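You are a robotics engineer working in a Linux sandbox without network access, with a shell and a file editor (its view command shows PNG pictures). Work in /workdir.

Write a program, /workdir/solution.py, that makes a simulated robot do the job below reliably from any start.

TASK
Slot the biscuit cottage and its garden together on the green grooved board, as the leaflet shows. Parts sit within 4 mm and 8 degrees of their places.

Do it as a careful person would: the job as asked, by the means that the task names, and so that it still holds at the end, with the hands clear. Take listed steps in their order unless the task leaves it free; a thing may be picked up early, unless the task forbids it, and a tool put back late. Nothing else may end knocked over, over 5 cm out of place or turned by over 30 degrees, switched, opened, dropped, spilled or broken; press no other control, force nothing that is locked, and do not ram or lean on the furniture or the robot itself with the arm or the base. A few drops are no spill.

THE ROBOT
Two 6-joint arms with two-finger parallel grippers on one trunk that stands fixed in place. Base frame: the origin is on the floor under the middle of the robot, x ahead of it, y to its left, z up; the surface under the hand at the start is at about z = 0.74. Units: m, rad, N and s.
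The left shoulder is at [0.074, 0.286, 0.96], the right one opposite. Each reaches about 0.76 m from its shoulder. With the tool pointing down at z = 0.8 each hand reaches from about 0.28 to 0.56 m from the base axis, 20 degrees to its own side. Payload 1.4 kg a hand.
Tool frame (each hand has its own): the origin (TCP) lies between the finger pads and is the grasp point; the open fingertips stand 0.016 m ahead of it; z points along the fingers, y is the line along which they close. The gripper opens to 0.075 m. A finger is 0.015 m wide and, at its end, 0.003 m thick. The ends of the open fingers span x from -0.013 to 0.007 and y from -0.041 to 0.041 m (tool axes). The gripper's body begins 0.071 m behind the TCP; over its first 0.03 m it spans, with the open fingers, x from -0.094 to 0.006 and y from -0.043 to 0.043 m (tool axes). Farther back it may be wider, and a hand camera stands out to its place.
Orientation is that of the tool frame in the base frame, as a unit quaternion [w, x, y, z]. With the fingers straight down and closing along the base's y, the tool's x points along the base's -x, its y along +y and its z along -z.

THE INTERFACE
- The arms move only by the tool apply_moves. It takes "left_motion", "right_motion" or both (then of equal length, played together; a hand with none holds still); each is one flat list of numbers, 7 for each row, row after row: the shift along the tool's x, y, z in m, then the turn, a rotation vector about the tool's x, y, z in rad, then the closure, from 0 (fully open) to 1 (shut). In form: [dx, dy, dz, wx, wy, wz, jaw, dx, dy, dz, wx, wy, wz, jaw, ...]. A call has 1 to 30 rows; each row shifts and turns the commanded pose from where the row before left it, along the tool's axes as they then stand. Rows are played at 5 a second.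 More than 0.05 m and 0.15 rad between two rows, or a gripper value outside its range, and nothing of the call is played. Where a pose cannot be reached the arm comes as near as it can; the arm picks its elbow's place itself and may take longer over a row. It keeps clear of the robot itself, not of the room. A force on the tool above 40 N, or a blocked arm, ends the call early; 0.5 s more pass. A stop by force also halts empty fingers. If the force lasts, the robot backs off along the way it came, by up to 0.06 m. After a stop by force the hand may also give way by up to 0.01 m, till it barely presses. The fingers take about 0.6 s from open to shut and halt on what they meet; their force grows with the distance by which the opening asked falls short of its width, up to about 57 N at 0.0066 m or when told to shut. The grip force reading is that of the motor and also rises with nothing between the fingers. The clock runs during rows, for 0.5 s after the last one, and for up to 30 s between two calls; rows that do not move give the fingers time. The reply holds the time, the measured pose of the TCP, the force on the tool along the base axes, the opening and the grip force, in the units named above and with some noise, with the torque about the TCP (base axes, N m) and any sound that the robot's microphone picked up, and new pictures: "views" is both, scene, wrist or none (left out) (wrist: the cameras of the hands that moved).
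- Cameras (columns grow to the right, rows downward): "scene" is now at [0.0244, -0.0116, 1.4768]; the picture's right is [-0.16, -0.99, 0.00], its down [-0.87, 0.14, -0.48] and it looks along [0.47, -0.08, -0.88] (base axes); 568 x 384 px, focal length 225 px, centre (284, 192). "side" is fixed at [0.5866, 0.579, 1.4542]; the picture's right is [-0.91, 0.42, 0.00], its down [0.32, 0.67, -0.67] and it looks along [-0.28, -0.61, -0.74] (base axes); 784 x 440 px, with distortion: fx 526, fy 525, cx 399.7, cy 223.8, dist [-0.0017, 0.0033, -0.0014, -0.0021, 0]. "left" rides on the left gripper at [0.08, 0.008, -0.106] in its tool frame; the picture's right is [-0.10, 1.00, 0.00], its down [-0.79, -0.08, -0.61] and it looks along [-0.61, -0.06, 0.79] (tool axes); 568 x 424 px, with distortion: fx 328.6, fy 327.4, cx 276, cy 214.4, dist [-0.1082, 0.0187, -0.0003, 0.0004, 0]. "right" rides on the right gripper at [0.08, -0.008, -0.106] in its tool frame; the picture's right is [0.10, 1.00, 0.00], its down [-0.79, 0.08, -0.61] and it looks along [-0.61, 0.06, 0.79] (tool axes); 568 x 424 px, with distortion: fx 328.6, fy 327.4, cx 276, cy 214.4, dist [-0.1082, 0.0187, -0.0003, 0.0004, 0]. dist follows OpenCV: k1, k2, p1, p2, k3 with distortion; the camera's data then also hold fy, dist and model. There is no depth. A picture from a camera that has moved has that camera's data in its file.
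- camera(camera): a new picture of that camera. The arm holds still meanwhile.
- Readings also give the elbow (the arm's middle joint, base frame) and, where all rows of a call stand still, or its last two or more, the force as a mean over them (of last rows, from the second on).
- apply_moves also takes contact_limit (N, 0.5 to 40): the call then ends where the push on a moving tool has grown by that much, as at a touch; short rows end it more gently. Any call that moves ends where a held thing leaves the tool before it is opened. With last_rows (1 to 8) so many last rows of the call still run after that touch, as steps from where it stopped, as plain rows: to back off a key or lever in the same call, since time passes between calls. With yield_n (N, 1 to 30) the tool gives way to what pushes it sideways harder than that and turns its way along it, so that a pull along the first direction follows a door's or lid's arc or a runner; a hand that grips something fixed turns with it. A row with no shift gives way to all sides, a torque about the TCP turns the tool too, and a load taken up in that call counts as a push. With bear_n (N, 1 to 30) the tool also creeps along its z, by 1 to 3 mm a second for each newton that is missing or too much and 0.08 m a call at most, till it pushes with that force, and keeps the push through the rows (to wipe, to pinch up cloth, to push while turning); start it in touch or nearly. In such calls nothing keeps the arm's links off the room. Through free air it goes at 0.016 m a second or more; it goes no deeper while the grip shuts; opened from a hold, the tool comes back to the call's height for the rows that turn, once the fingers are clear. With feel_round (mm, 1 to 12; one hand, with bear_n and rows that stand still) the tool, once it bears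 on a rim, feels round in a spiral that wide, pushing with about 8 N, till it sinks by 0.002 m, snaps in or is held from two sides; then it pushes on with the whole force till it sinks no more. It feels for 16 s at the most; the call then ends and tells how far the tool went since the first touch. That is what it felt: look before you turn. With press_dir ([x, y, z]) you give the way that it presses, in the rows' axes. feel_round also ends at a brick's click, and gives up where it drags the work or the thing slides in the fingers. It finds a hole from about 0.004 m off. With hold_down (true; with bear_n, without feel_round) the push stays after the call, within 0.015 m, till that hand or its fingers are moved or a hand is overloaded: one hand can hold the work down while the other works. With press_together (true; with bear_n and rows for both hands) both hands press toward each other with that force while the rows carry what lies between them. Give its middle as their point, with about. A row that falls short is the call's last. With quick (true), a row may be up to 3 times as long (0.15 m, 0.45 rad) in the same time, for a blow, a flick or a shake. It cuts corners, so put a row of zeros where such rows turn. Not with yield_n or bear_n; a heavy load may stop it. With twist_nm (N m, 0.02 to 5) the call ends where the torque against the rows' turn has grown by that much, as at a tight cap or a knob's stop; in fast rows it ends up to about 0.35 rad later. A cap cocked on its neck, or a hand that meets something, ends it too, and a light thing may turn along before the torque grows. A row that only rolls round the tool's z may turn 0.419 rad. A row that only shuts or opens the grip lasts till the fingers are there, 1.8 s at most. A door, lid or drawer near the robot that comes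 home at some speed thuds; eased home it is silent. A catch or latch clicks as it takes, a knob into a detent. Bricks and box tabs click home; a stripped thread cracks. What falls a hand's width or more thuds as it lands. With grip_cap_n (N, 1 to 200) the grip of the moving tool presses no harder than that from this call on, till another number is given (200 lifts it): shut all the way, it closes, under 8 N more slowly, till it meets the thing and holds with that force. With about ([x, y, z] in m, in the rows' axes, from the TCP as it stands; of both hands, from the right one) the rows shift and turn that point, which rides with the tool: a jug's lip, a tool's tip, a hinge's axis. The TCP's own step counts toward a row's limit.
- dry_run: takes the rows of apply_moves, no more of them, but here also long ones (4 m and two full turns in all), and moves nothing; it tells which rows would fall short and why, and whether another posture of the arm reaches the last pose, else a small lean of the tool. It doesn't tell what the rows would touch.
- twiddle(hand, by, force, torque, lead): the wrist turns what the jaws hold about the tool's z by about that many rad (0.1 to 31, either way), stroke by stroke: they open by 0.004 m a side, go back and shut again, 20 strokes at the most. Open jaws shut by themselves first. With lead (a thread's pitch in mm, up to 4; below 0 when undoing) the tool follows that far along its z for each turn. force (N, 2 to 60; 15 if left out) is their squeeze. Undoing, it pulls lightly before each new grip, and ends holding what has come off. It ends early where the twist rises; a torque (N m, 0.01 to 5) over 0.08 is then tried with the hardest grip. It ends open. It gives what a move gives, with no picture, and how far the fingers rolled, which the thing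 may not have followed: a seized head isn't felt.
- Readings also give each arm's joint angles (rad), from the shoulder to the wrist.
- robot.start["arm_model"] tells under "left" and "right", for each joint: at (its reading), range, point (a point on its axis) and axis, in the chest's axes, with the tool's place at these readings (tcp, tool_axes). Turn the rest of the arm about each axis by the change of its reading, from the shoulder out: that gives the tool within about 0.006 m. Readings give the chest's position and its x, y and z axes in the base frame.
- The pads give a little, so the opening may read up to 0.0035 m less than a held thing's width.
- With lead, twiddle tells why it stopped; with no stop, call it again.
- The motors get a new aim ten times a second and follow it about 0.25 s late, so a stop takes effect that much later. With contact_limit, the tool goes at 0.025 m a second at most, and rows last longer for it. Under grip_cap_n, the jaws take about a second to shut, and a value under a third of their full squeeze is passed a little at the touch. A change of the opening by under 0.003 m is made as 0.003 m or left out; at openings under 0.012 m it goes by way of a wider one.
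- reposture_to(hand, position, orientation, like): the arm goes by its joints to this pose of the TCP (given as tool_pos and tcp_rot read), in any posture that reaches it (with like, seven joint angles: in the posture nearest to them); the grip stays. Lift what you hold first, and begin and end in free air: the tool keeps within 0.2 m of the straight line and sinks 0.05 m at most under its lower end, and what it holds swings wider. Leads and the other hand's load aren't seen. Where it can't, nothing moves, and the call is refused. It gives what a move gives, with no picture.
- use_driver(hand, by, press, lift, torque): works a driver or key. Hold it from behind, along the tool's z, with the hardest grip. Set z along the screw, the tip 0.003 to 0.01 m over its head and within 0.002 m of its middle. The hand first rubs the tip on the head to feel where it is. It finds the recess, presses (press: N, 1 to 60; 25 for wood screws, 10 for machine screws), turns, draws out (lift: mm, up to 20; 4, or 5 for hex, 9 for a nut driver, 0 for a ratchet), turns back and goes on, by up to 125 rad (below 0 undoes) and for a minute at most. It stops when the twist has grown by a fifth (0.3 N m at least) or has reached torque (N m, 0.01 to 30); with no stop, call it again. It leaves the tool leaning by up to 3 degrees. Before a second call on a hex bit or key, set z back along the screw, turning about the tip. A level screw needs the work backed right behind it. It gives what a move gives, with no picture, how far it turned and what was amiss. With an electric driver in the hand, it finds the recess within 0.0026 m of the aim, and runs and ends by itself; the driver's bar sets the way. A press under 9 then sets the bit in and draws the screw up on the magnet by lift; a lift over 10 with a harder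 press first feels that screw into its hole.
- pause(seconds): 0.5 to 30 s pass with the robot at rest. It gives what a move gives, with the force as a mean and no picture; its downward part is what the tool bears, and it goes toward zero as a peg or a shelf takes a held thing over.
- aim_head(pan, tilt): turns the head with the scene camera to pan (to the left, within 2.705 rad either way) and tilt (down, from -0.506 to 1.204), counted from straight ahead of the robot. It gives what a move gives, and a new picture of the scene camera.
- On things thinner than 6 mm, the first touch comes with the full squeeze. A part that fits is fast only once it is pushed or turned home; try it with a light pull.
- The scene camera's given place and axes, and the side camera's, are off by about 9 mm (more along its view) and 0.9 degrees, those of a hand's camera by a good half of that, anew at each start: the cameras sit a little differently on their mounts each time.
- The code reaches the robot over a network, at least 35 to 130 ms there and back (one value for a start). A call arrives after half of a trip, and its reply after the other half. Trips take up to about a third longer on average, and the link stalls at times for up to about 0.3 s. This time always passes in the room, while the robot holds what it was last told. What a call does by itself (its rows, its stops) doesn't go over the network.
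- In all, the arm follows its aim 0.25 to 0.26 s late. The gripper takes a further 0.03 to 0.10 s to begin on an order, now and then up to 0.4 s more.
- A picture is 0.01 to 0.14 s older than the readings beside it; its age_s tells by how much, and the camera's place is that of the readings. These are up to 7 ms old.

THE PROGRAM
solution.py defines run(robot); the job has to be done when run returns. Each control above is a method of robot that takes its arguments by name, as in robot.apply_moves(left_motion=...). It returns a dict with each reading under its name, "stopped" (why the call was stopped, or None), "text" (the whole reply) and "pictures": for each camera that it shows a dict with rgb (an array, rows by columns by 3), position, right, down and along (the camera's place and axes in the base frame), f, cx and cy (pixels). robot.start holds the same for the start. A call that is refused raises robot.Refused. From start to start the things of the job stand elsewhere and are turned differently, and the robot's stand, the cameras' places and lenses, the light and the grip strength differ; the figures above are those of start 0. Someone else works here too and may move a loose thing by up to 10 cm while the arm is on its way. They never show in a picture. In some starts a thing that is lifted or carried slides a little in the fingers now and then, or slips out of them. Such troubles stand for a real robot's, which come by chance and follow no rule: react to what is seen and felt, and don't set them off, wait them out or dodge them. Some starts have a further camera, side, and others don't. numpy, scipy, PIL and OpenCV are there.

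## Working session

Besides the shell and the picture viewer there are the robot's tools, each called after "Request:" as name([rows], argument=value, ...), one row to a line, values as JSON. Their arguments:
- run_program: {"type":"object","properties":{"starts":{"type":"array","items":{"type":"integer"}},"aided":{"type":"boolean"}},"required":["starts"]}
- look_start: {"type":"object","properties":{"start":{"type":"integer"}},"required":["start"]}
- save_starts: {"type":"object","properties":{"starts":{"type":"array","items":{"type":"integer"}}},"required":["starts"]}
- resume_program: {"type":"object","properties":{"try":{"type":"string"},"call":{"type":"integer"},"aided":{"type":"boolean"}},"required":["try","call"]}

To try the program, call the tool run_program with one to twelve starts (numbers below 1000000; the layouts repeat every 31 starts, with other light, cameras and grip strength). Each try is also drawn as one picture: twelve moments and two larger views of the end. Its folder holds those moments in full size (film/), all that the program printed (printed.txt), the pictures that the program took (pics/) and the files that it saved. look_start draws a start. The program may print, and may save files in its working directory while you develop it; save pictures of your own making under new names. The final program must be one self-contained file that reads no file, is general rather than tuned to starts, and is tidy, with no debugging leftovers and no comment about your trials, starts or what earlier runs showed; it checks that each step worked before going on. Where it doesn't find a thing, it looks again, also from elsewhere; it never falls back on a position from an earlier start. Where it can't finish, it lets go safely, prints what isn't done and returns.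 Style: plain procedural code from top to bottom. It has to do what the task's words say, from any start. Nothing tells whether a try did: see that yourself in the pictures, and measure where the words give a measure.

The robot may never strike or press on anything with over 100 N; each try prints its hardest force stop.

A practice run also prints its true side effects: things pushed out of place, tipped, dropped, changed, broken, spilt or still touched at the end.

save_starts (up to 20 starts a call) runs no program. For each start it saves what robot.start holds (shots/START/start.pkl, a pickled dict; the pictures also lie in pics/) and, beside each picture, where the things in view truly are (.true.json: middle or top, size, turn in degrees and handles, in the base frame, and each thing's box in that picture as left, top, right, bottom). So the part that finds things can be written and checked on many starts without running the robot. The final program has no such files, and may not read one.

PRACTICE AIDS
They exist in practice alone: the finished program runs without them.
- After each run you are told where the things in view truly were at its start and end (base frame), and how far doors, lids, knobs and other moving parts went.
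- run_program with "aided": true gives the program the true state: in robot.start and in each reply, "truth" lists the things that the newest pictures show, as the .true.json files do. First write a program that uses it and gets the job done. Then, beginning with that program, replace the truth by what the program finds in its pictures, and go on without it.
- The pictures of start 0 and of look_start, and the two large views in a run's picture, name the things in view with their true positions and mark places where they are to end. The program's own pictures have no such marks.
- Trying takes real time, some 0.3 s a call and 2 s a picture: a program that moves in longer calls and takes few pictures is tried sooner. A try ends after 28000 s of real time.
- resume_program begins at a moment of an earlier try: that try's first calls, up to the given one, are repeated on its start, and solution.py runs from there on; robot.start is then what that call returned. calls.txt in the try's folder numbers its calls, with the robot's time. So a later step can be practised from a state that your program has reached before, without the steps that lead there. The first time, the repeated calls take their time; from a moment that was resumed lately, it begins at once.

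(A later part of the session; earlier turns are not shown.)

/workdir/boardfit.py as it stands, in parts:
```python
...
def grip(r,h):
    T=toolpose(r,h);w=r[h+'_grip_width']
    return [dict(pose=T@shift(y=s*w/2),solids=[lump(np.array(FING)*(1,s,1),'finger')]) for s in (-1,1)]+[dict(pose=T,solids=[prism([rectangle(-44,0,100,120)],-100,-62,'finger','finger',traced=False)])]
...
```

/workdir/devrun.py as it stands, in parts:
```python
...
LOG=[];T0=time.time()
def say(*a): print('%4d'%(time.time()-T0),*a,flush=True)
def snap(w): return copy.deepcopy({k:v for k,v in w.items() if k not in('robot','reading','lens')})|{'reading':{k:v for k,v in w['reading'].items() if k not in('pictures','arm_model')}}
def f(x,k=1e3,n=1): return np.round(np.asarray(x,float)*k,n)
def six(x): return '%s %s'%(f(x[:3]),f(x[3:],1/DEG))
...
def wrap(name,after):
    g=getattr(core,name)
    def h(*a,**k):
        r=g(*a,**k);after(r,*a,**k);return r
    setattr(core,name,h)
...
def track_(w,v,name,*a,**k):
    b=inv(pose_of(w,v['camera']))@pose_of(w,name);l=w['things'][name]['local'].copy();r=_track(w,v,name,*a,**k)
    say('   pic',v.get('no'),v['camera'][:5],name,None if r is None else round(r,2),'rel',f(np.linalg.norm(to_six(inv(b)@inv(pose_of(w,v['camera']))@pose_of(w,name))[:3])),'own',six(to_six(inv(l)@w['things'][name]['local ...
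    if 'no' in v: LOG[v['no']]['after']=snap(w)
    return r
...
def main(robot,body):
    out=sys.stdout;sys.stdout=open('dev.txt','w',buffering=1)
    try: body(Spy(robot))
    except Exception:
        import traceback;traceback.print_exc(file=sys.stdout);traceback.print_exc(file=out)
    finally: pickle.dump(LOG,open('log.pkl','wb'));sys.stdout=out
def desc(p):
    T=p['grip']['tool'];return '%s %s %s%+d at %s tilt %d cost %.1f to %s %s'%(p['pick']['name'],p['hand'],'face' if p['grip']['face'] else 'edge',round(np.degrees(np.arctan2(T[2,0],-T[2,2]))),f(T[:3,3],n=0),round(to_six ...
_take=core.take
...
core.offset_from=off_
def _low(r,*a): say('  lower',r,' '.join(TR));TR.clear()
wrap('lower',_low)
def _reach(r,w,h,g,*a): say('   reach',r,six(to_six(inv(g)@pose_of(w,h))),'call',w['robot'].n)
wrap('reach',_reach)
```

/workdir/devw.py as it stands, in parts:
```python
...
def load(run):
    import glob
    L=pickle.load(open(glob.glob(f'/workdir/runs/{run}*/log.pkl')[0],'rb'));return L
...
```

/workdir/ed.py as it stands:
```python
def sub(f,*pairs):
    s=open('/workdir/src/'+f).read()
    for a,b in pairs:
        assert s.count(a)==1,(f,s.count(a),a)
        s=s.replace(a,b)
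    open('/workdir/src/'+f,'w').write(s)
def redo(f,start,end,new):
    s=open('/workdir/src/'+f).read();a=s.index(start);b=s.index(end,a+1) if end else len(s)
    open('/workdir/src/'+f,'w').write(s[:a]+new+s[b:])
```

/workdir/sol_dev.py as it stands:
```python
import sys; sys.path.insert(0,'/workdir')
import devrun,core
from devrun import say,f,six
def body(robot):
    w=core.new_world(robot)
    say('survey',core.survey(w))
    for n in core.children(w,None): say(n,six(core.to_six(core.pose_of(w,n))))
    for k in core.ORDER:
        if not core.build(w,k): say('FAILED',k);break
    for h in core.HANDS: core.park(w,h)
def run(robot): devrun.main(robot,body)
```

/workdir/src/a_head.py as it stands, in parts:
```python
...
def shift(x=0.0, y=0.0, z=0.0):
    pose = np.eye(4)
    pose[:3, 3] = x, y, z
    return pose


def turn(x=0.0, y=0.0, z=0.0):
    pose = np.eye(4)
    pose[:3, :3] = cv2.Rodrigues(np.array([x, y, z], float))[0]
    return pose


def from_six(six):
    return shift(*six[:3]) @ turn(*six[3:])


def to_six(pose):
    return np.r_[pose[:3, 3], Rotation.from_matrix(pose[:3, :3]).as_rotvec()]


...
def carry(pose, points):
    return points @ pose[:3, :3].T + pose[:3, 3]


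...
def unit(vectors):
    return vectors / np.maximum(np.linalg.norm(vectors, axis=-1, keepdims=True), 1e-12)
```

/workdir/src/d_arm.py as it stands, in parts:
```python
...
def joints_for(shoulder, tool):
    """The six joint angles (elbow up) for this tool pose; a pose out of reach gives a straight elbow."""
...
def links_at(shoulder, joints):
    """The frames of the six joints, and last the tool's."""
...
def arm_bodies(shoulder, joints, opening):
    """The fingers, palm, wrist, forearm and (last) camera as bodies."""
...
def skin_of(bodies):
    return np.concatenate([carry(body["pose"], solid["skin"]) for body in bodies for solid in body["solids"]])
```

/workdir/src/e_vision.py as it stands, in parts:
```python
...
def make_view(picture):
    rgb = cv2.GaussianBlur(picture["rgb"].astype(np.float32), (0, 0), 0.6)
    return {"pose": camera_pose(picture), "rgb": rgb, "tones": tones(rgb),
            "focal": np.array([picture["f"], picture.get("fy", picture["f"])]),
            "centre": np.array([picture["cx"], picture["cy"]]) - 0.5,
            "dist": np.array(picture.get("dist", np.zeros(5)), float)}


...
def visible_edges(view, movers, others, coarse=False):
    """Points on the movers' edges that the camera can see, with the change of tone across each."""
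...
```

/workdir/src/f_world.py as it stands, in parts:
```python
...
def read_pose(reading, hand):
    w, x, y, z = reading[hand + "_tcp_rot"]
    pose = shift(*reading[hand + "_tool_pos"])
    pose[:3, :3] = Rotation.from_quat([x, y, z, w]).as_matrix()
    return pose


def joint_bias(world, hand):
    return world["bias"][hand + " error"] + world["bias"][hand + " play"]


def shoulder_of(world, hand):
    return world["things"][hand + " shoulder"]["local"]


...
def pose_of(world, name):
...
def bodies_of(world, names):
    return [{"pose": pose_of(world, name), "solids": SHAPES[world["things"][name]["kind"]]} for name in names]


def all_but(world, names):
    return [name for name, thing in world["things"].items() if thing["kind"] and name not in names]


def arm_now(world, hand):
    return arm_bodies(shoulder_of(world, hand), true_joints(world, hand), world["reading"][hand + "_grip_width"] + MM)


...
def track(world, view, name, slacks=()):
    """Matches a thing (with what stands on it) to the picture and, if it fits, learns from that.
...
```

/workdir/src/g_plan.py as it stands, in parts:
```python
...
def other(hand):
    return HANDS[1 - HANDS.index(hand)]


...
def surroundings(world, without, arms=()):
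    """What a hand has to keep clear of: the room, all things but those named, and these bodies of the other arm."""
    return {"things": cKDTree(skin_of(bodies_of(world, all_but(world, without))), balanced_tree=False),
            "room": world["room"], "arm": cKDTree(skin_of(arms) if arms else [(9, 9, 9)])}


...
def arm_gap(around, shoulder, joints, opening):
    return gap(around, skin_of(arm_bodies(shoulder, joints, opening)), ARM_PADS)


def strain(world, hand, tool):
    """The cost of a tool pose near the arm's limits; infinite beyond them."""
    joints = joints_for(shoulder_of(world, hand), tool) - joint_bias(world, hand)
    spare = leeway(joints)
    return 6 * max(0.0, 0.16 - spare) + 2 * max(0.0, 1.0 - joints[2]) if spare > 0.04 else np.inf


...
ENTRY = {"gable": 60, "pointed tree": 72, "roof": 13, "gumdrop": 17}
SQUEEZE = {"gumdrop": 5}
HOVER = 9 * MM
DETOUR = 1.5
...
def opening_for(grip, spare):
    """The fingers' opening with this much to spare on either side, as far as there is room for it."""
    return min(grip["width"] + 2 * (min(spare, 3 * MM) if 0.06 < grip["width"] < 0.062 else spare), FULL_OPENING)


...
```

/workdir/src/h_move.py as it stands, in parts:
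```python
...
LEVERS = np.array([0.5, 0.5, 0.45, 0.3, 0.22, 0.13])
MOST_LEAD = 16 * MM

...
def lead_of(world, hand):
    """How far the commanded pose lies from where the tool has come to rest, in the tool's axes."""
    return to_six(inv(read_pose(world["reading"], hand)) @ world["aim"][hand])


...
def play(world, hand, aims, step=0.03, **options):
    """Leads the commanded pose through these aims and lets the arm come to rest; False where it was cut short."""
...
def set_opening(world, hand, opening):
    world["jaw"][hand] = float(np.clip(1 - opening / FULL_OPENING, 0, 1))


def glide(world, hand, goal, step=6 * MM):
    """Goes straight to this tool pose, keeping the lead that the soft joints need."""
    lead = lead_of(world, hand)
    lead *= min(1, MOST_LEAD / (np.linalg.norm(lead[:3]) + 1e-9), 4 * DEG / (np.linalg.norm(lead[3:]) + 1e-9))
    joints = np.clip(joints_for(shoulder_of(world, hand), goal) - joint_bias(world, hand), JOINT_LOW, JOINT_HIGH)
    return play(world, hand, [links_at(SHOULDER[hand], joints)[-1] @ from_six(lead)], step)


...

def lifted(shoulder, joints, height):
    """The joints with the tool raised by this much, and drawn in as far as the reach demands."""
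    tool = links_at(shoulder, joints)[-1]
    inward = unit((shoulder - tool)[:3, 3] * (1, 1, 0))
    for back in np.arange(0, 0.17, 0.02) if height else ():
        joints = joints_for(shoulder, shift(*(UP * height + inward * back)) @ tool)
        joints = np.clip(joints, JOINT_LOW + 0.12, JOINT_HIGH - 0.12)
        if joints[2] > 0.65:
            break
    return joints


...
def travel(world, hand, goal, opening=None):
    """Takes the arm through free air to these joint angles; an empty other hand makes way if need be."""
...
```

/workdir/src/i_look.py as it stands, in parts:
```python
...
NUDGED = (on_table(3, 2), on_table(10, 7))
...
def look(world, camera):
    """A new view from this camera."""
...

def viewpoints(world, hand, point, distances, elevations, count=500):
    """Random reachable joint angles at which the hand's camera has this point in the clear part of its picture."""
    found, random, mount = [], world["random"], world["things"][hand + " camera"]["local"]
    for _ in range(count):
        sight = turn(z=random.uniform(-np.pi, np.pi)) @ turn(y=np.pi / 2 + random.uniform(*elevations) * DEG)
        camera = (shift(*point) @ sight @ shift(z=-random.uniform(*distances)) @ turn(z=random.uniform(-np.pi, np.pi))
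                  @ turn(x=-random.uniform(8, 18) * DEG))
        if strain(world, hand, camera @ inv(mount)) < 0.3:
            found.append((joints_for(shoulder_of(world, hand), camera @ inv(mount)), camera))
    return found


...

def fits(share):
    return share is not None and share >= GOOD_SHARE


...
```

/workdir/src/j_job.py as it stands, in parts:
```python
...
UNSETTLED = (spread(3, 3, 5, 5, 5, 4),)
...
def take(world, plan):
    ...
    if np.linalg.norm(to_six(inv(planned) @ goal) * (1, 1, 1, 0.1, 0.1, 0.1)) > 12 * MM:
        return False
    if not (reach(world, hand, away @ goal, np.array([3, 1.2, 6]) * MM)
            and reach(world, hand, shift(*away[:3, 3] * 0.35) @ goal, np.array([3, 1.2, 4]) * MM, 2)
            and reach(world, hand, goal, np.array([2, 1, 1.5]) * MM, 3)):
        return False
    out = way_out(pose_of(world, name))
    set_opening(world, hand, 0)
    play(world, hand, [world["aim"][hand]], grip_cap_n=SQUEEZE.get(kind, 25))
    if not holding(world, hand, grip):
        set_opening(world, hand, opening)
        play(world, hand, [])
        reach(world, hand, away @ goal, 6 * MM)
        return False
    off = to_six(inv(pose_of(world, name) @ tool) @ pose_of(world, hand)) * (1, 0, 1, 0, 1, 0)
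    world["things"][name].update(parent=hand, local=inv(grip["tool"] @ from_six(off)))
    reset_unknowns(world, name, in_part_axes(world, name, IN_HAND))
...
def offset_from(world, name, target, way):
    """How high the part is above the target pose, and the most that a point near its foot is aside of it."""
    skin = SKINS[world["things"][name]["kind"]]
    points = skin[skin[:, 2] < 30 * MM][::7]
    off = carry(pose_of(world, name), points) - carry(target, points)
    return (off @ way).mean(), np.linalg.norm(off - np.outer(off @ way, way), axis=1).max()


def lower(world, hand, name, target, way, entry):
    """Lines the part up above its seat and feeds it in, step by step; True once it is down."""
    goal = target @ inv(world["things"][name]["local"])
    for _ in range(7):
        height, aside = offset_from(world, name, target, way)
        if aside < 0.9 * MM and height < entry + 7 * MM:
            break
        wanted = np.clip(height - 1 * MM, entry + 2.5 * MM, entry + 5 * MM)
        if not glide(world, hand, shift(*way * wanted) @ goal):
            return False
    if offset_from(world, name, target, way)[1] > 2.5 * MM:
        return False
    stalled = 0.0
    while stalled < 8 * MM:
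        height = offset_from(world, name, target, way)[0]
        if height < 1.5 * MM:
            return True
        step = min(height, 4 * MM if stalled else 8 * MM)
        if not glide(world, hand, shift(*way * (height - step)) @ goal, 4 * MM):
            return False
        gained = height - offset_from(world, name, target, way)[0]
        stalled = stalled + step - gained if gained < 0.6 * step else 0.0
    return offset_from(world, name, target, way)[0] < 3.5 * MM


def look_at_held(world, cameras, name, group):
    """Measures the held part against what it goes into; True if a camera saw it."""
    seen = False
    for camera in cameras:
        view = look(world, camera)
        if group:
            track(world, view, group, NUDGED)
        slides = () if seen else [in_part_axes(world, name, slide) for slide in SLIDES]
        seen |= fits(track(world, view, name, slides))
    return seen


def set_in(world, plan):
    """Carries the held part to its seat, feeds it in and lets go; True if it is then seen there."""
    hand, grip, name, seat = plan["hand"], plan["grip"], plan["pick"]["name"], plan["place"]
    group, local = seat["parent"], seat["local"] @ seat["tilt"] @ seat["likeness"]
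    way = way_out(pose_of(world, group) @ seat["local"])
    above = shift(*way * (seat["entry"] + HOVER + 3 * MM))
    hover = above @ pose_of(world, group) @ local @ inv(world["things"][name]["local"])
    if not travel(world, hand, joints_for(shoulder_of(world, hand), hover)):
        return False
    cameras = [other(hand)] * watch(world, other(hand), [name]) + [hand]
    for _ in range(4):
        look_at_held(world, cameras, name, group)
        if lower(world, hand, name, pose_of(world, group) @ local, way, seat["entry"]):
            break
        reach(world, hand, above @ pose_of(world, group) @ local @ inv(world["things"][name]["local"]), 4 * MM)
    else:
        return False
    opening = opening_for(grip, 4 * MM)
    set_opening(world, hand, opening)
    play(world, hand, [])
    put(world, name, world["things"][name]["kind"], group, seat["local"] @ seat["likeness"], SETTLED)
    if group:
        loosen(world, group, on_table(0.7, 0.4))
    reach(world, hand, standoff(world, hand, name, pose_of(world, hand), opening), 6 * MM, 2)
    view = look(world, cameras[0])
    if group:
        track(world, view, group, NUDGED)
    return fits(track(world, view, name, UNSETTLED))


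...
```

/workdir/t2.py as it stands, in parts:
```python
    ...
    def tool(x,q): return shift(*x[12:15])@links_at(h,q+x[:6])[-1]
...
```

```bash
cd /workdir
python - <<'E'
from ed import *
redo('h_move.py','def glide(','def lifted(','''def shortened(vector, most):
    return vector * min(1, most / (np.linalg.norm(vector) + 1e-9))


def glide(world, hand, goal, step=6 * MM):
    """Goes straight to this tool pose, keeping the lead that the joints' friction needs but no more."""
    lead, axes = lead_of(world, hand), read_pose(world["reading"], hand)[:3, :3]
    ahead = axes @ lead[:3]
    ahead = np.r_[shortened(ahead[:2], 4.5 * MM), shortened(ahead[2:], 7 * MM)]
    lead = np.r_[ahead @ axes, shortened(lead[3:], 1.5 * DEG)]
    joints = np.clip(joints_for(shoulder_of(world, hand), goal) - joint_bias(world, hand), JOINT_LOW, JOINT_HIGH)
    return play(world, hand, [links_at(SHOULDER[hand], joints)[-1] @ from_six(lead)], step)


def reach(world, hand, goal, tolerance, tries=4):
    """Glides to this tool pose until the readings agree; False if it is held up.

    The tolerance is one length, or three in the tool's axes."""
    for _ in range(tries):
        miss = to_six(inv(goal) @ pose_of(world, hand))
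        if (np.abs(miss[:3]) < tolerance).all() and np.abs(miss[3:]).max() < 1.5 * DEG:
            break
        if not glide(world, hand, goal) or np.linalg.norm(lead_of(world, hand)[:3]) > MOST_LEAD:
            return False
    return True


def relax(world, hand):
    """Takes the push off the tool."""
    play(world, hand, [read_pose(world["reading"], hand)])


def wiggle(world, hand, way, radius):
    """Leads the tool twice round a small circle across this direction while its push stays."""
    first = unit(np.cross(way, (1, 0, 0)))
    circle = [radius * (np.cos(angle) * first + np.sin(angle) * np.cross(way, first)) for angle in np.arange(17) * np.pi / 4]
    return play(world, hand, [shift(*point) @ world["aim"][hand] for point in circle] + [world["aim"][hand]])


''')
sub('h_move.py',('MOST_LEAD = 16 * MM','MOST_LEAD = 14 * MM'))
sub('g_plan.py',('SQUEEZE = {"gumdrop": 5}\n',''))
redo('i_look.py','def viewpoints(','def fits(','''def viewpoints(world, hand, point, distances, elevations, count=600):
    """Random reachable joint angles at which the hand's camera has this point in the clear part of its picture."""
    random, mount = world["random"], world["things"][hand + " camera"]["local"]
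    bearing = np.arctan2(*(point - SHOULDER[hand][:3, 3])[1::-1])
    for _ in range(count):
        sight = turn(z=bearing + random.uniform(-1.9, 1.9)) @ turn(y=np.pi / 2 + random.uniform(*elevations) * DEG)
        camera = (shift(*point) @ sight @ shift(z=-random.uniform(*distances)) @ turn(z=random.uniform(-np.pi, np.pi))
                  @ turn(x=-random.uniform(6, 20) * DEG))
        if strain(world, hand, camera @ inv(mount)) < 0.3:
            yield joints_for(shoulder_of(world, hand), camera @ inv(mount)), camera


def watch(world, hand, names, distances=(0.2, 0.36), elevations=(20, 60), unlike=None):
    """Moves this hand to where its camera sees the most of these things, and not along the line of sight unlike."""
    movers = bodies_of(world, names)
    around = surroundings(world, [], arm_now(world, other(hand)))
    others = bodies_of(world, all_but(world, names)) + arm_now(world, other(hand))
    shoulder, middle, choices = shoulder_of(world, hand), skin_of(movers).mean(0), []
    for joints, camera in viewpoints(world, hand, middle, distances, elevations, 3000):
        if arm_gap(around, shoulder, joints, FULL_OPENING) > 20 * MM:
            edges = visible_edges(dict(world["lens"][hand], pose=camera), movers,
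                                  others + arm_bodies(shoulder, joints, FULL_OPENING)[:3])
            sight = unit(middle - camera[:3, 3])
            score = edges["weight"].sum() / np.sqrt(np.linalg.norm(middle - camera[:3, 3])) if edges else 0
            if world["things"][names[0]]["kind"] in HALF_OUTLINES:
                score *= 0.3 + abs(sight @ movers[0]["pose"][:3, 1])
            if unlike is not None:
                score *= 0.2 + np.linalg.norm(np.cross(sight, unit(middle - unlike)))
            choices.append((score, joints))
        if len(choices) == 20:
            break
    choices.sort(key=lambda choice: -choice[0])
    return any(score > 0 and travel(world, hand, joints, FULL_OPENING) for score, joints in choices[:4])


''')
sub('i_look.py',('and not along the line of sight unlike."""','and otherwise than from the point unlike."""'))
redo('j_job.py','def lower(','def look_at_held(','''def line_up(world, hand, name, target, way, entry):
    """Brings the held part to rest just above its seat; True if it is then in line with it."""
    goal = target @ inv(world["things"][name]["local"])
    for _ in range(8):
        height, aside = offset_from(world, name, target, way)
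        if aside < 0.9 * MM and height < entry + 8 * MM:
            break
        if not glide(world, hand, shift(*way * np.clip(height - MM, entry + 4 * MM, entry + 7 * MM)) @ goal):
            return False
    return offset_from(world, name, target, way)[1] < 2.5 * MM


def lower(world, hand, name, target, way):
    """Feeds the held part in, step by step, with a firmer push and a wiggle where it catches; True once it is down."""
    goal = target @ inv(world["things"][name]["local"])
    height, stalls = offset_from(world, name, target, way)[0], 0
    while height > (3.5 if stalls > 1 else 1.2) * MM:
        if stalls == 4 or not glide(world, hand, shift(*way * (max(height - 8 * MM, 0) - stalls * 3 * MM)) @ goal, 4 * MM):
            return False
        if stalls > 1 and height - offset_from(world, name, target, way)[0] < 1.5 * MM:
            wiggle(world, hand, way, stalls * 2.5 * MM)
        before, height = height, offset_from(world, name, target, way)[0]
        stalls = stalls + 1 if before - height < 1.5 * MM else 0
    return True


''')
sub('j_job.py',
('grip_cap_n=SQUEEZE.get(kind, 25))','grip_cap_n=5 if kind == "gumdrop" else 14 if grip["face"] else 11)'),
('''    cameras = [other(hand)] * watch(world, other(hand), [name]) + [hand]
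    for _ in range(4):
        look_at_held(world, cameras, name, group)
        if lower(world, hand, name, pose_of(world, group) @ local, way, seat["entry"]):
            break
''','''    cameras = [other(hand)] * watch(world, other(hand), [name], unlike=pose_of(world, hand + " camera")[:3, 3]) + [hand]
    for _ in range(5):
        look_at_held(world, cameras, name, group)
        target = pose_of(world, group) @ local
        if line_up(world, hand, name, target, way, seat["entry"]) and lower(world, hand, name, target, way):
            break
        relax(world, hand)
'''),
('''    opening = opening_for(grip, 4 * MM)
    set_opening(world, hand, opening)
''','''    relax(world, hand)
    opening = opening_for(grip, 4 * MM)
    set_opening(world, hand, opening)
'''),
('''    view = look(world, cameras[0])
    if group:
        track(world, view, group, NUDGED)
    return fits(track(world, view, name, UNSETTLED))
''','''    view = look(world, cameras[0])
    if group:
        track(world, view, group, NUDGED)
    return fits(track(world, view, name, UNSETTLED))
'''))
E
python - <<'E'
s=open('/workdir/devrun.py').read()
s=s.replace("""def _low(r,*a): say('  lower',r,' '.join(TR));TR.clear()
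wrap('lower',_low)""","""def _low(r,*a): say('  lower',r,' '.join(TR));TR.clear()
wrap('lower',_low)
def _lin(r,*a): say('  line',r,' '.join(TR));TR.clear()
wrap('line_up',_lin)
wrap('wiggle',lambda r,*a:TR.append('W'))
wrap('watch',lambda r,w,h,n,*a,**k:say('  watch',h,r,'dist',f(np.linalg.norm((pose_of(w,h+' camera')-pose_of(w,n[0]))[:3,3]),n=0)))
STEPS=[]
_open=core.open_work
def open_(w,k):
    if not STEPS or STEPS[-1]['call']!=w['robot'].n: STEPS.append({'call':w['robot'].n,'kind':k,'world':snap(w)})
    return _open(w,k)
core.open_work=open_
def restore(robot,run,call):
    import glob
    d=glob.glob(f'/workdir/runs/{run}*/')[0];S=[s for s in pickle.load(open(d+'steps.pkl','rb')) if s['call']==call][0]
    w=S['world'];w['robot']=robot;robot.n=call;w['lens']={}
    for h in HANDS:
        q=dict(next(x for x in pickle.load(open(d+'lens.pkl','rb')) if x['camera']==h)['pic']);q['rgb']=cv2.imdecode(q['rgb'],1);w['lens'][h]=make_view(q);LOG.append({'camera':h,'pic':dict(q,rgb=cv2.imencode('.png',q['rgb'])[1]),'world':snap(w)})
    return w,S['kind']
def true_off(w,name):
    '''true minus estimated place of a part's middle against the board (board axes, mm)'''
    T=w['robot'].truth
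    if not T: return ''
    k=w['things'][name]['kind'];B=[t for t in T if 'board' in t['name']];P=[t for t in T if t['name'].startswith(k)]
    if not(B and P) or k not in SKINS or k=='board': return ''
    Bt=shift(*B[0]['centre'][:2],TABLE_Z)@turn(z=B[0]['yaw']*DEG)
    e=carry(inv(pose_of(w,'board'))@pose_of(w,name),(SKINS[k].min(0)+SKINS[k].max(0))/2)
    t=min(P,key=lambda t:np.linalg.norm(carry(inv(Bt),np.array(t['centre']))-e))
    return 'TRUE-EST %s tilt %s/%.0f'%(f(carry(inv(Bt),np.array(t['centre']))-e),t['tilt'],np.degrees(np.arccos(pose_of(w,name)[2,2])))""")
s=s.replace("""'own',six(to_six(inv(l)@w['things'][name]['local'])))""","""'own',six(to_six(inv(l)@w['things'][name]['local'])),true_off(w,name) if w['things'][name]['parent'] in('board',*HANDS) else '')""")
s=s.replace("""finally: pickle.dump(LOG,open('log.pkl','wb'));sys.stdout=out""","""finally:
        pickle.dump(LOG,open('log.pkl','wb'));pickle.dump(STEPS,open('steps.pkl','wb'));sys.stdout=out
        pickle.dump([x for h in HANDS for x in [e for e in LOG if e['camera']==h][:1]],open('lens.pkl','wb'))""")
s=s.replace("""def snap(w): return copy.deepcopy({k:v for k,v in w.items() if k not in('robot','reading','lens')})|""","""def snap(w): return copy.deepcopy({k:(v.astype('f8') if k=='cov' else v) for k,v in w.items() if k not in('robot','reading','lens')})|""")
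open('/workdir/devrun.py','w').write(s)
E
cp sol_dev.py solution.py; OMP_NUM_THREADS=1 timeout 550 python fake.py 2 > v/fake.txt; grep -E "BUILT|watch|Error|Trace|LIMIT" v/fake.txt; tail -3 v/fake.txt
```

```text
   8   watch left True dist 312.0
BUILT cleft tree True
  11   watch right True dist 310.0
  13   watch right True dist 356.0
BUILT wall True
  15   watch left True dist 249.0
BUILT pointed tree True
  17   watch right True dist 235.0
  18   watch right True dist 322.0
BUILT gable True
  20   watch left True dist 270.0
  21   watch right True dist 266.0
BUILT roof True
  25   watch left True dist 313.0
BUILT toadstool True
  27   watch left True dist 299.0
BUILT frog True
  29   watch right True dist 242.0
  31   watch left True dist 207.0
BUILT gumdrop True
  34   watch left True dist 319.0
BUILT gate True
  44   watch left True dist 354.0
  50   watch left True dist 322.0
  55   watch left True dist 337.0
  57   watch left True dist 325.0
BUILT fence True
  58    reach True [-0.  0.  0.] [ 0. -0.  0.] call 371
  58  set True fence 3 misfit [0. 0.] call 372 t 679.0000000000141
BUILT fence True
```

Request:
run_program(starts=[2,7,4,9], aided=true)

```text
start 2: the program ran to its end; ended at 636 s after 317 calls; force stops 0; side effects: cot gable1 broken; cot gable1 is still touched; picture: runs/017_start2/film.png
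truly, at the start (base frame, m): grooved board middle [0.424, -0.014, 0.747], turned -94.0 degrees; wall biscuit middle [0.487, 0.223, 0.778], turned -89.0 degrees; wall biscuit middle [0.445, 0.223, 0.778], turned -89.0 degrees; gable biscuit middle [0.571, 0.225, 0.807], turned -89.0 degrees; gable biscuit middle [0.529, 0.224, 0.807], turned -89.0 degrees; cleft tree biscuit middle [0.515, -0.322, 0.784], turned -89.0 degrees; pointed tree biscuit middle [0.558, -0.229, 0.793], turned -89.0 degrees; frog biscuit middle [0.513, -0.23, 0.775], turned -89.0 degrees; toadstool biscuit middle [0.47, -0.323, 0.772], turned -89.0 degrees; fence biscuit middle [0.425, -0.324, 0.767], turned -89.0 degrees; fence biscuit middle [0.423, -0.232, 0.767], turned -89.0 degrees; fence biscuit middle [0.38, -0.325, 0.767], turned -89.0 degrees; fence biscuit middle [0.378, -0.233, 0.767], turned -89.0 degrees; gate biscuit middle [0.468, -0.231, 0.771], turned -89.0 degrees; roof biscuit middle [0.366, 0.224, 0.744], turned -100.0 degrees; roof biscuit middle [0.252, 0.252, 0.744], turned -93.0 degrees
truly, at the end (base frame, m): grooved board middle [0.477, -0.003, 0.747], turned -93.0 degrees; wall biscuit middle [0.459, 0.063, 0.775], turned 178.0 degrees; wall biscuit middle [0.455, -0.009, 0.775], turned 177.0 degrees; gable biscuit middle [0.232, 0.349, 0.938], turned -90.0 degrees; gable biscuit middle [0.421, 0.028, 0.804], turned 87.0 degrees; cleft tree biscuit middle [0.473, -0.097, 0.781], turned 89.0 degrees; pointed tree biscuit middle [0.472, -0.097, 0.79], turned -2.0 degrees; frog biscuit middle [0.513, -0.23, 0.775], turned -89.0 degrees; toadstool biscuit middle [0.47, -0.323, 0.772], turned -89.0 degrees; fence biscuit middle [0.425, -0.324, 0.767], turned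 -89.0 degrees; fence biscuit middle [0.423, -0.232, 0.767], turned -89.0 degrees; fence biscuit middle [0.38, -0.325, 0.767], turned -89.0 degrees; fence biscuit middle [0.378, -0.233, 0.767], turned -89.0 degrees; gate biscuit middle [0.468, -0.231, 0.771], turned -89.0 degrees; roof biscuit middle [0.366, 0.224, 0.744], turned -100.0 degrees; roof biscuit middle [0.252, 0.252, 0.744], turned -93.0 degrees

start 7: the program ran to its end; ended at 969 s after 515 calls; force stops 0; side effects: cot sweet2 is still touched; picture: runs/017_start7/film.png
truly, at the start (base frame, m): grooved board middle [0.467, -0.034, 0.747], turned -86.0 degrees; wall biscuit middle [0.538, 0.221, 0.778], turned -84.0 degrees; wall biscuit middle [0.496, 0.217, 0.778], turned -84.0 degrees; gable biscuit middle [0.622, 0.23, 0.807], turned -84.0 degrees; gable biscuit middle [0.58, 0.225, 0.807], turned -84.0 degrees; cleft tree biscuit middle [0.583, -0.357, 0.784], turned -82.0 degrees; pointed tree biscuit middle [0.616, -0.26, 0.793], turned -82.0 degrees; frog biscuit middle [0.571, -0.266, 0.775], turned -82.0 degrees; toadstool biscuit middle [0.539, -0.363, 0.772], turned -82.0 degrees; fence biscuit middle [0.494, -0.369, 0.767], turned -82.0 degrees; fence biscuit middle [0.482, -0.278, 0.767], turned -82.0 degrees; fence biscuit middle [0.45, -0.375, 0.767], turned -82.0 degrees; fence biscuit middle [0.438, -0.284, 0.767], turned -82.0 degrees; gate biscuit middle [0.527, -0.272, 0.771], turned -82.0 degrees; roof biscuit middle [0.414, 0.269, 0.744], turned -81.0 degrees; roof biscuit middle [0.322, 0.199, 0.744], turned -81.0 degrees
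truly, at the end (base frame, m): grooved board middle [0.47, -0.048, 0.747], turned -87.0 degrees; wall biscuit middle [0.5, 0.034, 0.775], turned -177.0 degrees; wall biscuit middle [0.505, -0.038, 0.775], turned -177.0 degrees; gable biscuit middle [0.468, -0.004, 0.804], turned -87.0 degrees; gable biscuit middle [0.538, 0.0, 0.804], turned -87.0 degrees; cleft tree biscuit middle [0.529, -0.126, 0.781], turned -87.0 degrees; pointed tree biscuit middle [0.529, -0.126, 0.79], turned 4.0 degrees; frog biscuit middle [0.438, -0.113, 0.772], turned -87.0 degrees; toadstool biscuit middle [0.412, 0.033, 0.769], turned -86.0 degrees; fence biscuit middle [0.494, -0.37, 0.767], turned -83.0 degrees; fence biscuit middle [0.482, -0.278, 0.767], turned -83.0 degrees; fence biscuit middle [0.449, -0.375, 0.767], turned -83.0 degrees; fence biscuit middle [0.438, -0.284, 0.767], turned -83.0 degrees; gate biscuit middle [0.527, -0.273, 0.771], turned -83.0 degrees; roof biscuit middle [0.497, 0.104, 0.753], turned 6.0 degrees; roof biscuit middle [0.506, -0.04, 0.824], turned -176.0 degrees

start 4: the program ran to its end; ended at 280 s after 138 calls; force stops 0; side effects: cot wall2 is still touched; picture: runs/017_start4/film.png
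truly, at the start (base frame, m): grooved board middle [0.517, -0.008, 0.747], turned -91.0 degrees; wall biscuit middle [0.599, 0.257, 0.778], turned -94.0 degrees; wall biscuit middle [0.557, 0.26, 0.778], turned -94.0 degrees; gable biscuit middle [0.683, 0.251, 0.807], turned -94.0 degrees; gable biscuit middle [0.641, 0.254, 0.807], turned -94.0 degrees; cleft tree biscuit middle [0.564, -0.339, 0.784], turned -80.0 degrees; pointed tree biscuit middle [0.592, -0.24, 0.793], turned -80.0 degrees; frog biscuit middle [0.548, -0.248, 0.775], turned -80.0 degrees; toadstool biscuit middle [0.519, -0.346, 0.772], turned -80.0 degrees; fence biscuit middle [0.475, -0.354, 0.767], turned -80.0 degrees; fence biscuit middle [0.459, -0.263, 0.767], turned -80.0 degrees; fence biscuit middle [0.431, -0.362, 0.767], turned -80.0 degrees; fence biscuit middle [0.415, -0.271, 0.767], turned -80.0 degrees; gate biscuit middle [0.503, -0.256, 0.771], turned -80.0 degrees; roof biscuit middle [0.469, 0.242, 0.744], turned -83.0 degrees; roof biscuit middle [0.377, 0.213, 0.744], turned -92.0 degrees
truly, at the end (base frame, m): grooved board middle [0.578, -0.025, 0.747], turned -91.0 degrees; wall biscuit middle [0.598, 0.257, 0.778], turned -95.0 degrees; wall biscuit middle [0.273, 0.343, 0.948], turned 177.0 degrees; gable biscuit middle [0.681, 0.25, 0.807], turned -95.0 degrees; gable biscuit middle [0.639, 0.254, 0.807], turned -95.0 degrees; cleft tree biscuit middle [0.572, -0.093, 0.781], turned -91.0 degrees; pointed tree biscuit middle [0.592, -0.24, 0.793], turned -80.0 degrees; frog biscuit middle [0.548, -0.248, 0.775], turned -80.0 degrees; toadstool biscuit middle [0.519, -0.346, 0.772], turned -80.0 degrees; fence biscuit middle [0.475, -0.354, 0.767], turned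 -80.0 degrees; fence biscuit middle [0.459, -0.263, 0.767], turned -80.0 degrees; fence biscuit middle [0.431, -0.362, 0.767], turned -80.0 degrees; fence biscuit middle [0.415, -0.271, 0.767], turned -80.0 degrees; gate biscuit middle [0.503, -0.256, 0.771], turned -80.0 degrees; roof biscuit middle [0.469, 0.242, 0.744], turned -83.0 degrees; roof biscuit middle [0.377, 0.213, 0.744], turned -92.0 degrees

start 9: the program ran to its end; ended at 1275 s after 609 calls; force stops 0; side effects: cot gable1 broken; cot gable2 broken; picture: runs/017_start9/film.png
truly, at the start (base frame, m): grooved board middle [0.454, 0.017, 0.747], turned 7.0 degrees; wall biscuit middle [0.543, 0.256, 0.778], turned -100.0 degrees; wall biscuit middle [0.502, 0.264, 0.778], turned -100.0 degrees; gable biscuit middle [0.626, 0.241, 0.807], turned -100.0 degrees; gable biscuit middle [0.585, 0.248, 0.807], turned -100.0 degrees; cleft tree biscuit middle [0.57, -0.34, 0.784], turned -77.0 degrees; pointed tree biscuit middle [0.594, -0.24, 0.793], turned -77.0 degrees; frog biscuit middle [0.55, -0.25, 0.775], turned -77.0 degrees; toadstool biscuit middle [0.526, -0.349, 0.772], turned -77.0 degrees; fence biscuit middle [0.482, -0.359, 0.767], turned -77.0 degrees; fence biscuit middle [0.462, -0.269, 0.767], turned -77.0 degrees; fence biscuit middle [0.438, -0.369, 0.767], turned -77.0 degrees; fence biscuit middle [0.418, -0.279, 0.767], turned -77.0 degrees; gate biscuit middle [0.506, -0.26, 0.771], turned -77.0 degrees; roof biscuit middle [0.421, 0.218, 0.744], turned -95.0 degrees; roof biscuit middle [0.318, 0.258, 0.744], turned -77.0 degrees
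truly, at the end (base frame, m): grooved board middle [0.457, 0.018, 0.747], turned 7.0 degrees; wall biscuit middle [0.469, 0.056, 0.757], turned -84.0 degrees; wall biscuit middle [0.401, 0.087, 0.753], turned -83.0 degrees; gable biscuit middle [0.398, 0.108, 0.77], turned 173.0 degrees; gable biscuit middle [0.39, 0.073, 0.763], turned -170.0 degrees; cleft tree biscuit middle [0.532, 0.084, 0.781], turned 7.0 degrees; pointed tree biscuit middle [0.532, 0.085, 0.79], turned -83.0 degrees; frog biscuit middle [0.522, -0.009, 0.772], turned 7.0 degrees; toadstool biscuit middle [0.378, -0.044, 0.769], turned 6.0 degrees; fence biscuit middle [0.539, -0.063, 0.764], turned 8.0 degrees; fence biscuit middle [0.396, -0.082, 0.764], turned 8.0 degrees; fence biscuit middle [0.593, -0.004, 0.768], turned 98.0 degrees; fence biscuit middle [0.33, -0.038, 0.764], turned 98.0 degrees; gate biscuit middle [0.468, -0.073, 0.768], turned 8.0 degrees; roof biscuit middle [0.466, 0.039, 0.768], turned -91.0 degrees; roof biscuit middle [0.366, 0.016, 0.768], turned 102.0 degrees
```

```bash
cd /workdir && cat > brief.py <<'E'
import sys,re,glob
f=glob.glob(f'/workdir/runs/{sys.argv[1]}*/dev.txt')[0];L=open(f).read().split('\n')
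a=int(sys.argv[2]) if len(sys.argv)>2 else 0;b=int(sys.argv[3]) if len(sys.argv)>3 else 1e9;full=len(sys.argv)>4
on=a>0
for l in L:
    on|='TAKE' in l
    m=re.match(r'\s*(\d+) ',l)
    if not on or (m and not a<=int(m[1])<=b): continue
    if not full:
        if re.search(r'travel \w+ True|reach True|watch \w+ True|took True',l): continue
        m2=re.search(r'pic \d+ .* (board|rack) ([\d.]+) rel ([\d.]+)',l)
        if m2 and float(m2[2])>.6 and float(m2[3])<4: continue
        if ' line True' in l: l=l[:16]+' n=%d '%(len(l.split())-3)+l.split()[-1]
        l=re.sub(r'own \[.*?\] \[.*?\]','',l) if (m3:=re.search(r'rel ([\d.]+)',l)) and float(m3[1])<3 else l
    print(re.sub(r'\s+',' ',l).replace('[ ','[').replace(' ]',']'))
E
python brief.py 017_start2; echo ----; python brief.py 017_start4
```

```text
 102 TAKE cleft tree 8 right face-7 at [-11. 0. 58.] tilt 0 cost 0.0 to board [82. 56.] call 43
 134 pic 19 left board 0.12 rel 0.0 
 134 pic 19 left cleft tree 8 0.81 rel 4.4 own [-1.1 2.6 3.] [2.3 0.7 1.3] TRUE-EST [13.4 -54.7 -3.4] tilt 1/2
 136 pic 20 right board 0.19 rel 0.0 
 137 pic 20 right cleft tree 8 0.52 rel 2.7 TRUE-EST [14.4 -55.3 -2.4] tilt 1/0
 140 line True n=4 11.4/0.7/-2
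 154 lower False 11.4/0.7/-2 11.6/0.4/6 10.9/1.3/16 11.1/0.4/21 W 11.0/1.4/21 11.2/2.2/24 W 10.7/1.4/24
 158 pic 21 left board 0.08 rel 0.0 
 158 pic 21 left cleft tree 8 0.68 rel 1.2 TRUE-EST [12.8 -57.3 -2.9] tilt 0/0
 160 pic 22 right board 0.2 rel 0.0 
 160 pic 22 right cleft tree 8 0.5 rel 0.0 TRUE-EST [12.8 -57.3 -2.9] tilt 0/0
 161 line True n=2 15.6/0.7/-3
 178 lower False 15.6/0.7/-3 11.9/1.7/1 11.3/1.4/8 11.0/1.3/18 10.8/1.2/21 W 10.7/1.5/21 10.7/1.6/24 W 10.8/1.8/24
 183 pic 23 left board 0.07 rel 0.0 
 183 pic 23 left cleft tree 8 0.73 rel 0.7 TRUE-EST [13.5 -56.4 -2.7] tilt 1/0
 185 pic 24 right board 0.18 rel 0.0 
 185 pic 24 right cleft tree 8 0.46 rel 0.0 TRUE-EST [13.5 -56.4 -2.7] tilt 1/0
 193 line True n=9 11.8/0.6/-4
 203 lower True 11.8/0.6/-4 11.7/2.9/4 11.3/2.5/14 11.5/2.8/21 W 2.0/1.8/12 1.9/1.8/9 1.9/2.0/12
 208 pic 25 left board 0.19 rel 0.0 
 208 pic 25 left cleft tree 8 0.73 rel 2.2 TRUE-EST [13.2 -53.9 -0.3] tilt 0/0
 208 set True cleft tree 8 misfit [0.5 0.5] call 101 t 228.5
 208 TAKE wall 1 left face-21 at [0. 0. 50.] tilt 0 cost 0.1 to board [-9. 36.] call 101
 243 pic 27 right board 0.1 rel 0.0 
 244 pic 27 right wall 1 0.7 rel 4.1 own [1.1 0.5 -1.1] [0.3 -0.4 0.] TRUE-EST [14.4 -54.8 1.1] tilt 0/1
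 246 pic 28 left board 0.29 rel 0.0 
 246 pic 28 left wall 1 0.75 rel 1.3 TRUE-EST [13.8 -55.6 1.5] tilt 0/0
 255 line True n=9 13.5/1.5/-6
 258 lower True 13.5/1.5/-6 12.5/3.3/1 2.3/0.3/2 0.4/0.3/2
 263 pic 29 right board 0.3 rel 0.0 
 263 pic 29 right wall 1 0.85 rel 2.4 TRUE-EST [13.8 -57.1 0.4] tilt 0/1
 263 set True wall 1 misfit [0.8 1.4] call 130 t 290.2
 264 TAKE wall 2 left edge-21 at [-0. -2. 61.] tilt 0 cost 1.6 to board [-81. 36.] call 130
 290 pic 31 right board 0.31 rel 0.0 
 290 pic 31 right wall 2 0.71 rel 4.3 own [-0.3 -1. -1.3] [-0.1 0.2 0.] TRUE-EST [16.4 -54.6 1.7] tilt 1/1
 292 pic 32 left board 0.28 rel 0.0 
 292 pic 32 left wall 2 0.54 rel 4.2 own [0.4 3.6 0.] [0.3 -0.1 -0.] TRUE-EST [14.1 -54.6 2.4] tilt 1/0
 297 line True n=7 12.3/0.4/-4
 300 lower True 12.3/0.4/-4 9.9/2.0/2 1.7/0.8/1 1.1/1.1/2
 304 pic 33 right board 0.44 rel 0.0 
 304 pic 33 right wall 2 0.84 rel 4.1 own [0.3 0.5 -0.4] [-0. 0. -0.1] TRUE-EST [13.5 -56.7 0.4] tilt 0/0
 304 set True wall 2 misfit [0.7 0.1] call 156 t 335.1
 304 TAKE pointed tree 9 right edge-21 at [-0. -2. 64.] tilt 0 cost 0.5 to board [82. 56.] call 156
 330 pic 35 left board 0.16 rel 0.0 
 330 pic 35 left pointed tree 9 0.74 rel 7.0 own [0.4 -3. -1.9] [-4.1 0.2 -0.5] TRUE-EST [9.1 -58. 2.9] tilt 6/4
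 332 pic 36 right board 0.15 rel 0.0 
 332 pic 36 right pointed tree 9 0.64 rel 4.4 own [-0.3 3.3 2.2] [0. -0.1 0.2] TRUE-EST [11.5 -58. 1.9] tilt 6/4
 335 line True n=5 77.4/0.8/-0
 348 lower True 77.4/0.8/-0 72.1/0.6/2 65.6/0.5/4 57.6/1.3/4 49.8/0.7/4 42.5/0.5/5 33.1/0.2/3 26.2/0.8/4 16.8/1.7/3 9.6/1.9/4 2.1/0.4/4 -0.2/0.6/4
 353 pic 37 left board 0.32 rel 0.0 
 353 pic 37 left pointed tree 9 0.83 rel 1.8 TRUE-EST [12.7 -56.5 0.2] tilt 0/0
 353 set True pointed tree 9 misfit [0.6 0.4] call 189 t 395.4
 353 TAKE gable 3 left face-14 at [0. 0. 86.] tilt 0 cost 0.2 to board [-45. 1.] call 189
 387 pic 39 right board 0.26 rel 0.0 
 388 pic 39 right gable 3 0.7 rel 1.0 TRUE-EST [15. -56. -0.5] tilt 1/1
 390 pic 40 left board 0.4 rel 0.0 
 390 pic 40 left gable 3 0.51 rel 0.8 TRUE-EST [14.9 -56.2 -0.2] tilt 1/2
 393 line True n=3 66.0/0.6/-4
 405 lower True 66.0/0.6/-4 61.8/1.0/-0 55.8/0.8/2 47.9/0.6/2 39.1/0.6/1 32.4/0.3/3 23.8/0.4/2 16.8/0.1/3 7.9/1.0/2 0.8/1.2/3
 412 pic 41 right board 0.32 rel 0.0 
 412 pic 41 right gable 3 0.66 rel 1.9 TRUE-EST [14.8 -53.8 0.1] tilt 1/2
 412 set True gable 3 misfit [1.4 1.6] call 217 t 454.0
 412 TAKE gable 4 left edge-28 at [-0. -3. 115.] tilt 0 cost 0.8 to board [-45. 70.] call 217
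 416 pic 42 left house rack 0.56 rel 3.6 own [-0.9 0.3 -0.] [0. 0. 0.3] 
 429 travel right False [0.313 -0.026 0.942] lead [2.7 -1.3 0.4] [-0. -0.3 -0.2] call 227
 429 travel right False [0.313 -0.026 0.942] lead [2.7 -1.3 0.4] [-0. -0.3 -0.2] call 227
 429 travel right False [0.313 -0.026 0.942] lead [2.7 -1.3 0.4] [-0. -0.3 -0.2] call 227
 429 travel right False [0.313 -0.026 0.942] lead [2.7 -1.3 0.4] [-0. -0.3 -0.2] call 227
 429 watch right False dist 347.0
 431 pic 43 left board 0.42 rel 0.0 
 431 pic 43 left gable 4 0.35 rel 0.0 TRUE-EST [15.3 -54.8 -1.5] tilt 1/1
 433 line True n=2 66.4/0.5/-5
 465 lower False 66.4/0.5/-5 57.3/1.1/-6 50.4/1.0/-5 44.7/0.7/-2 39.4/0.9/0 31.1/0.4/0 30.6/1.6/8 30.2/3.2/17 29.6/2.8/20 W 29.3/7.4/20 29.7/7.4/24 W 29.9/8.4/24
 470 pic 44 left board 0.49 rel 0.0 
 471 pic 44 left gable 4 0.34 rel 0.0 TRUE-EST [15.9 -57. -1.2] tilt 2/1
 473 line True n=3 65.0/0.6/-1
 520 lower False 65.0/0.6/-1 60.4/3.4/2 59.2/6.3/9 58.3/6.4/17 57.9/7.1/20 W 56.9/9.3/19 56.5/10.0/23 W 33.2/4.7/0 30.7/4.3/6 29.8/1.8/13 29.0/0.9/17 28.3/1.4/20 W 29.1/6.5/21 28.7/6.3/24 W 28.9/6.7/24
 527 pic 45 left board 0.47 rel 0.0 
 528 pic 45 left gable 4 0.34 rel 0.0 TRUE-EST [15.9 -55.5 -0.7] tilt 2/0
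 530 line True n=2 67.9/0.6/-1
 559 lower False 67.9/0.6/-1 59.5/0.6/-1 52.2/0.4/-1 43.9/1.4/-1 37.1/1.0/0 30.5/1.1/2 30.0/1.9/9 29.7/2.4/18 29.1/2.5/20 W 29.0/6.7/20 28.9/6.9/24 W 28.9/7.1/24
 566 pic 46 left board 0.56 rel 2.1 
 566 pic 46 left gable 4 0.31 rel 0.0 TRUE-EST [14.1 -58.9 -1.2] tilt 3/0
 572 line True n=5 61.5/0.8/-4
 609 lower False 61.5/0.8/-4 56.0/3.9/-1 47.9/3.9/-1 42.9/2.7/2 38.0/2.6/5 31.5/1.9/6 30.8/2.3/14 30.0/2.5/17 29.7/2.9/21 W 30.0/4.6/21 29.8/4.8/24 W 29.7/7.7/23
 617 pic 47 left board 0.49 rel 0.0 
 618 pic 47 left gable 4 0.35 rel 0.0 TRUE-EST [13.8 -57.2 -0.6] tilt 2/0
 622 line True n=4 63.5/0.7/-6
 659 lower False 63.5/0.7/-6 60.6/2.5/-1 56.6/3.8/3 48.7/2.6/3 41.3/2.8/4 33.0/1.9/3 30.5/2.3/9 30.3/2.5/15 29.9/2.6/18 29.7/2.5/21 W 29.9/5.9/21 29.8/5.9/24 W 30.1/9.8/24
 665 set False gable 4 misfit [70.5 0.3] call 315 t 625.8
 665 FAILED gable

----
 67 TAKE cleft tree 8 right edge-28 at [-0. -3. 63.] tilt 0 cost 0.9 to board [82. 56.] call 27
 71 pic 11 right garden rack 0.72 rel 43.0 own [4.9 7.3 0.] [-0. 0. 0.7] 
 89 pic 12 left board 0.23 rel 0.0 
 90 pic 12 left cleft tree 8 0.8 rel 14.7 own [0.2 2.5 -0.1] [1.9 -0.1 0.4] TRUE-EST [-14.9 -63.8 0.8] tilt 2/1
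 91 pic 13 right board 0.46 rel 0.0 
 91 pic 13 right cleft tree 8 0.75 rel 4.1 own [0.2 -0. -0.2] [-0.1 -0.3 -0.3] TRUE-EST [-14.5 -63.7 0.8] tilt 2/2
 94 line True n=5 11.8/0.3/-5
 98 lower True 11.8/0.3/-5 8.2/0.8/-0 4.0/1.9/3 -1.3/0.2/2
 102 pic 14 left board 0.26 rel 0.0 
 103 pic 14 left cleft tree 8 0.85 rel 1.3 TRUE-EST [-13.1 -61.5 0.1] tilt 0/0
 103 set True cleft tree 8 misfit [0.3 0.3] call 51 t 122.3
 103 TAKE wall 1 left face-28 at [-18. 0. 50.] tilt 0 cost 0.3 to board [-9. 36.] call 51
 111 pic 15 left house rack 0.62 rel 19.9 own [-4.9 7.7 -0.] [-0. 0. 0.2] 
 144 pic 16 right board 0.11 rel 0.0 
 144 pic 16 right wall 1 0.62 rel 30.6 own [-0.7 0.2 -6.8] [0.1 4.9 -0.2] TRUE-EST [-9.6 -63.6 -12.6] tilt 3/4
 146 pic 17 left board 0.34 rel 0.0 
 146 pic 17 left wall 1 0.29 rel 0.0 TRUE-EST [-9.6 -63.6 -12.6] tilt 3/4
 153 line False 15.8/9.8/9 19.7/5.6/7 19.8/5.8/10 19.3/5.6/10 19.4/5.5/10 19.3/5.5/10
 156 pic 18 right board 0.08 rel 0.0 
 156 pic 18 right wall 1 0.55 rel 4.7 own [0.8 -0.1 -0.4] [-0.1 -0.7 -0.2] TRUE-EST [-12.4 -62.5 -15.5] tilt 3/1
 158 pic 19 left board 0.31 rel 0.0 
 159 pic 19 left wall 1 0.35 rel 0.0 TRUE-EST [-12.4 -62.5 -15.5] tilt 3/1
 162 line True n=5 16.3/0.5/2
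 176 lower False 16.3/0.5/2 16.3/2.8/10 15.8/5.6/17 15.4/5.5/20 W 15.9/9.7/20 15.5/10.2/23 W 15.2/14.0/22
 180 pic 20 right board 0.1 rel 0.0 
 180 pic 20 right wall 1 0.67 rel 7.5 own [0.2 0.1 -0.7] [0. 0.1 0.1] TRUE-EST [-11.7 -63.5 -13.1] tilt 2/0
 182 pic 21 left board 0.29 rel 0.0 
 182 pic 21 left wall 1 0.39 rel 0.0 TRUE-EST [-11.7 -63.5 -13.1] tilt 2/0
 187 line True n=5 15.6/0.7/3
 201 lower False 15.6/0.7/3 15.2/2.1/9 13.7/3.4/16 14.0/3.0/15 13.9/3.1/18 13.8/3.1/20 W 13.7/9.3/20 13.0/9.0/22 W 13.4/14.5/22
 205 pic 22 right board 0.1 rel 0.0 
 206 pic 22 right wall 1 0.67 rel 5.4 own [-3.6 0. -1.6] [-0.1 2.9 -0.1] TRUE-EST [-12.6 -61.7 -13.] tilt 3/4
 208 pic 23 left board 0.3 rel 0.0 
 208 pic 23 left wall 1 0.4 rel 0.0 TRUE-EST [-12.6 -61.7 -13.] tilt 3/4
 211 line True n=4 15.4/0.7/-3
 227 lower False 15.4/0.7/-3 13.9/2.3/3 12.7/4.3/13 12.2/7.2/20 W 12.2/13.6/20 12.0/13.6/23 W 11.7/13.7/22
 232 pic 24 right board 0.15 rel 0.0 
 232 pic 24 right wall 1 0.7 rel 3.3 own [-2.2 -0. -1.4] [-0.1 2.8 -0.1] TRUE-EST [-12.1 -62. -12.3] tilt 3/3
 234 pic 25 left board 0.3 rel 0.0 
 234 pic 25 left wall 1 0.42 rel 0.0 TRUE-EST [-12.1 -62. -12.3] tilt 3/3
 237 line True n=4 12.4/0.5/-7
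 252 lower False 12.4/0.5/-7 12.7/1.3/2 11.7/5.4/12 10.8/7.6/19 W 10.9/13.2/19 10.6/13.3/22 W 10.5/14.4/22
 257 set False wall 1 misfit [19.2 0.7] call 136 t 268.8
 257 FAILED wall
```

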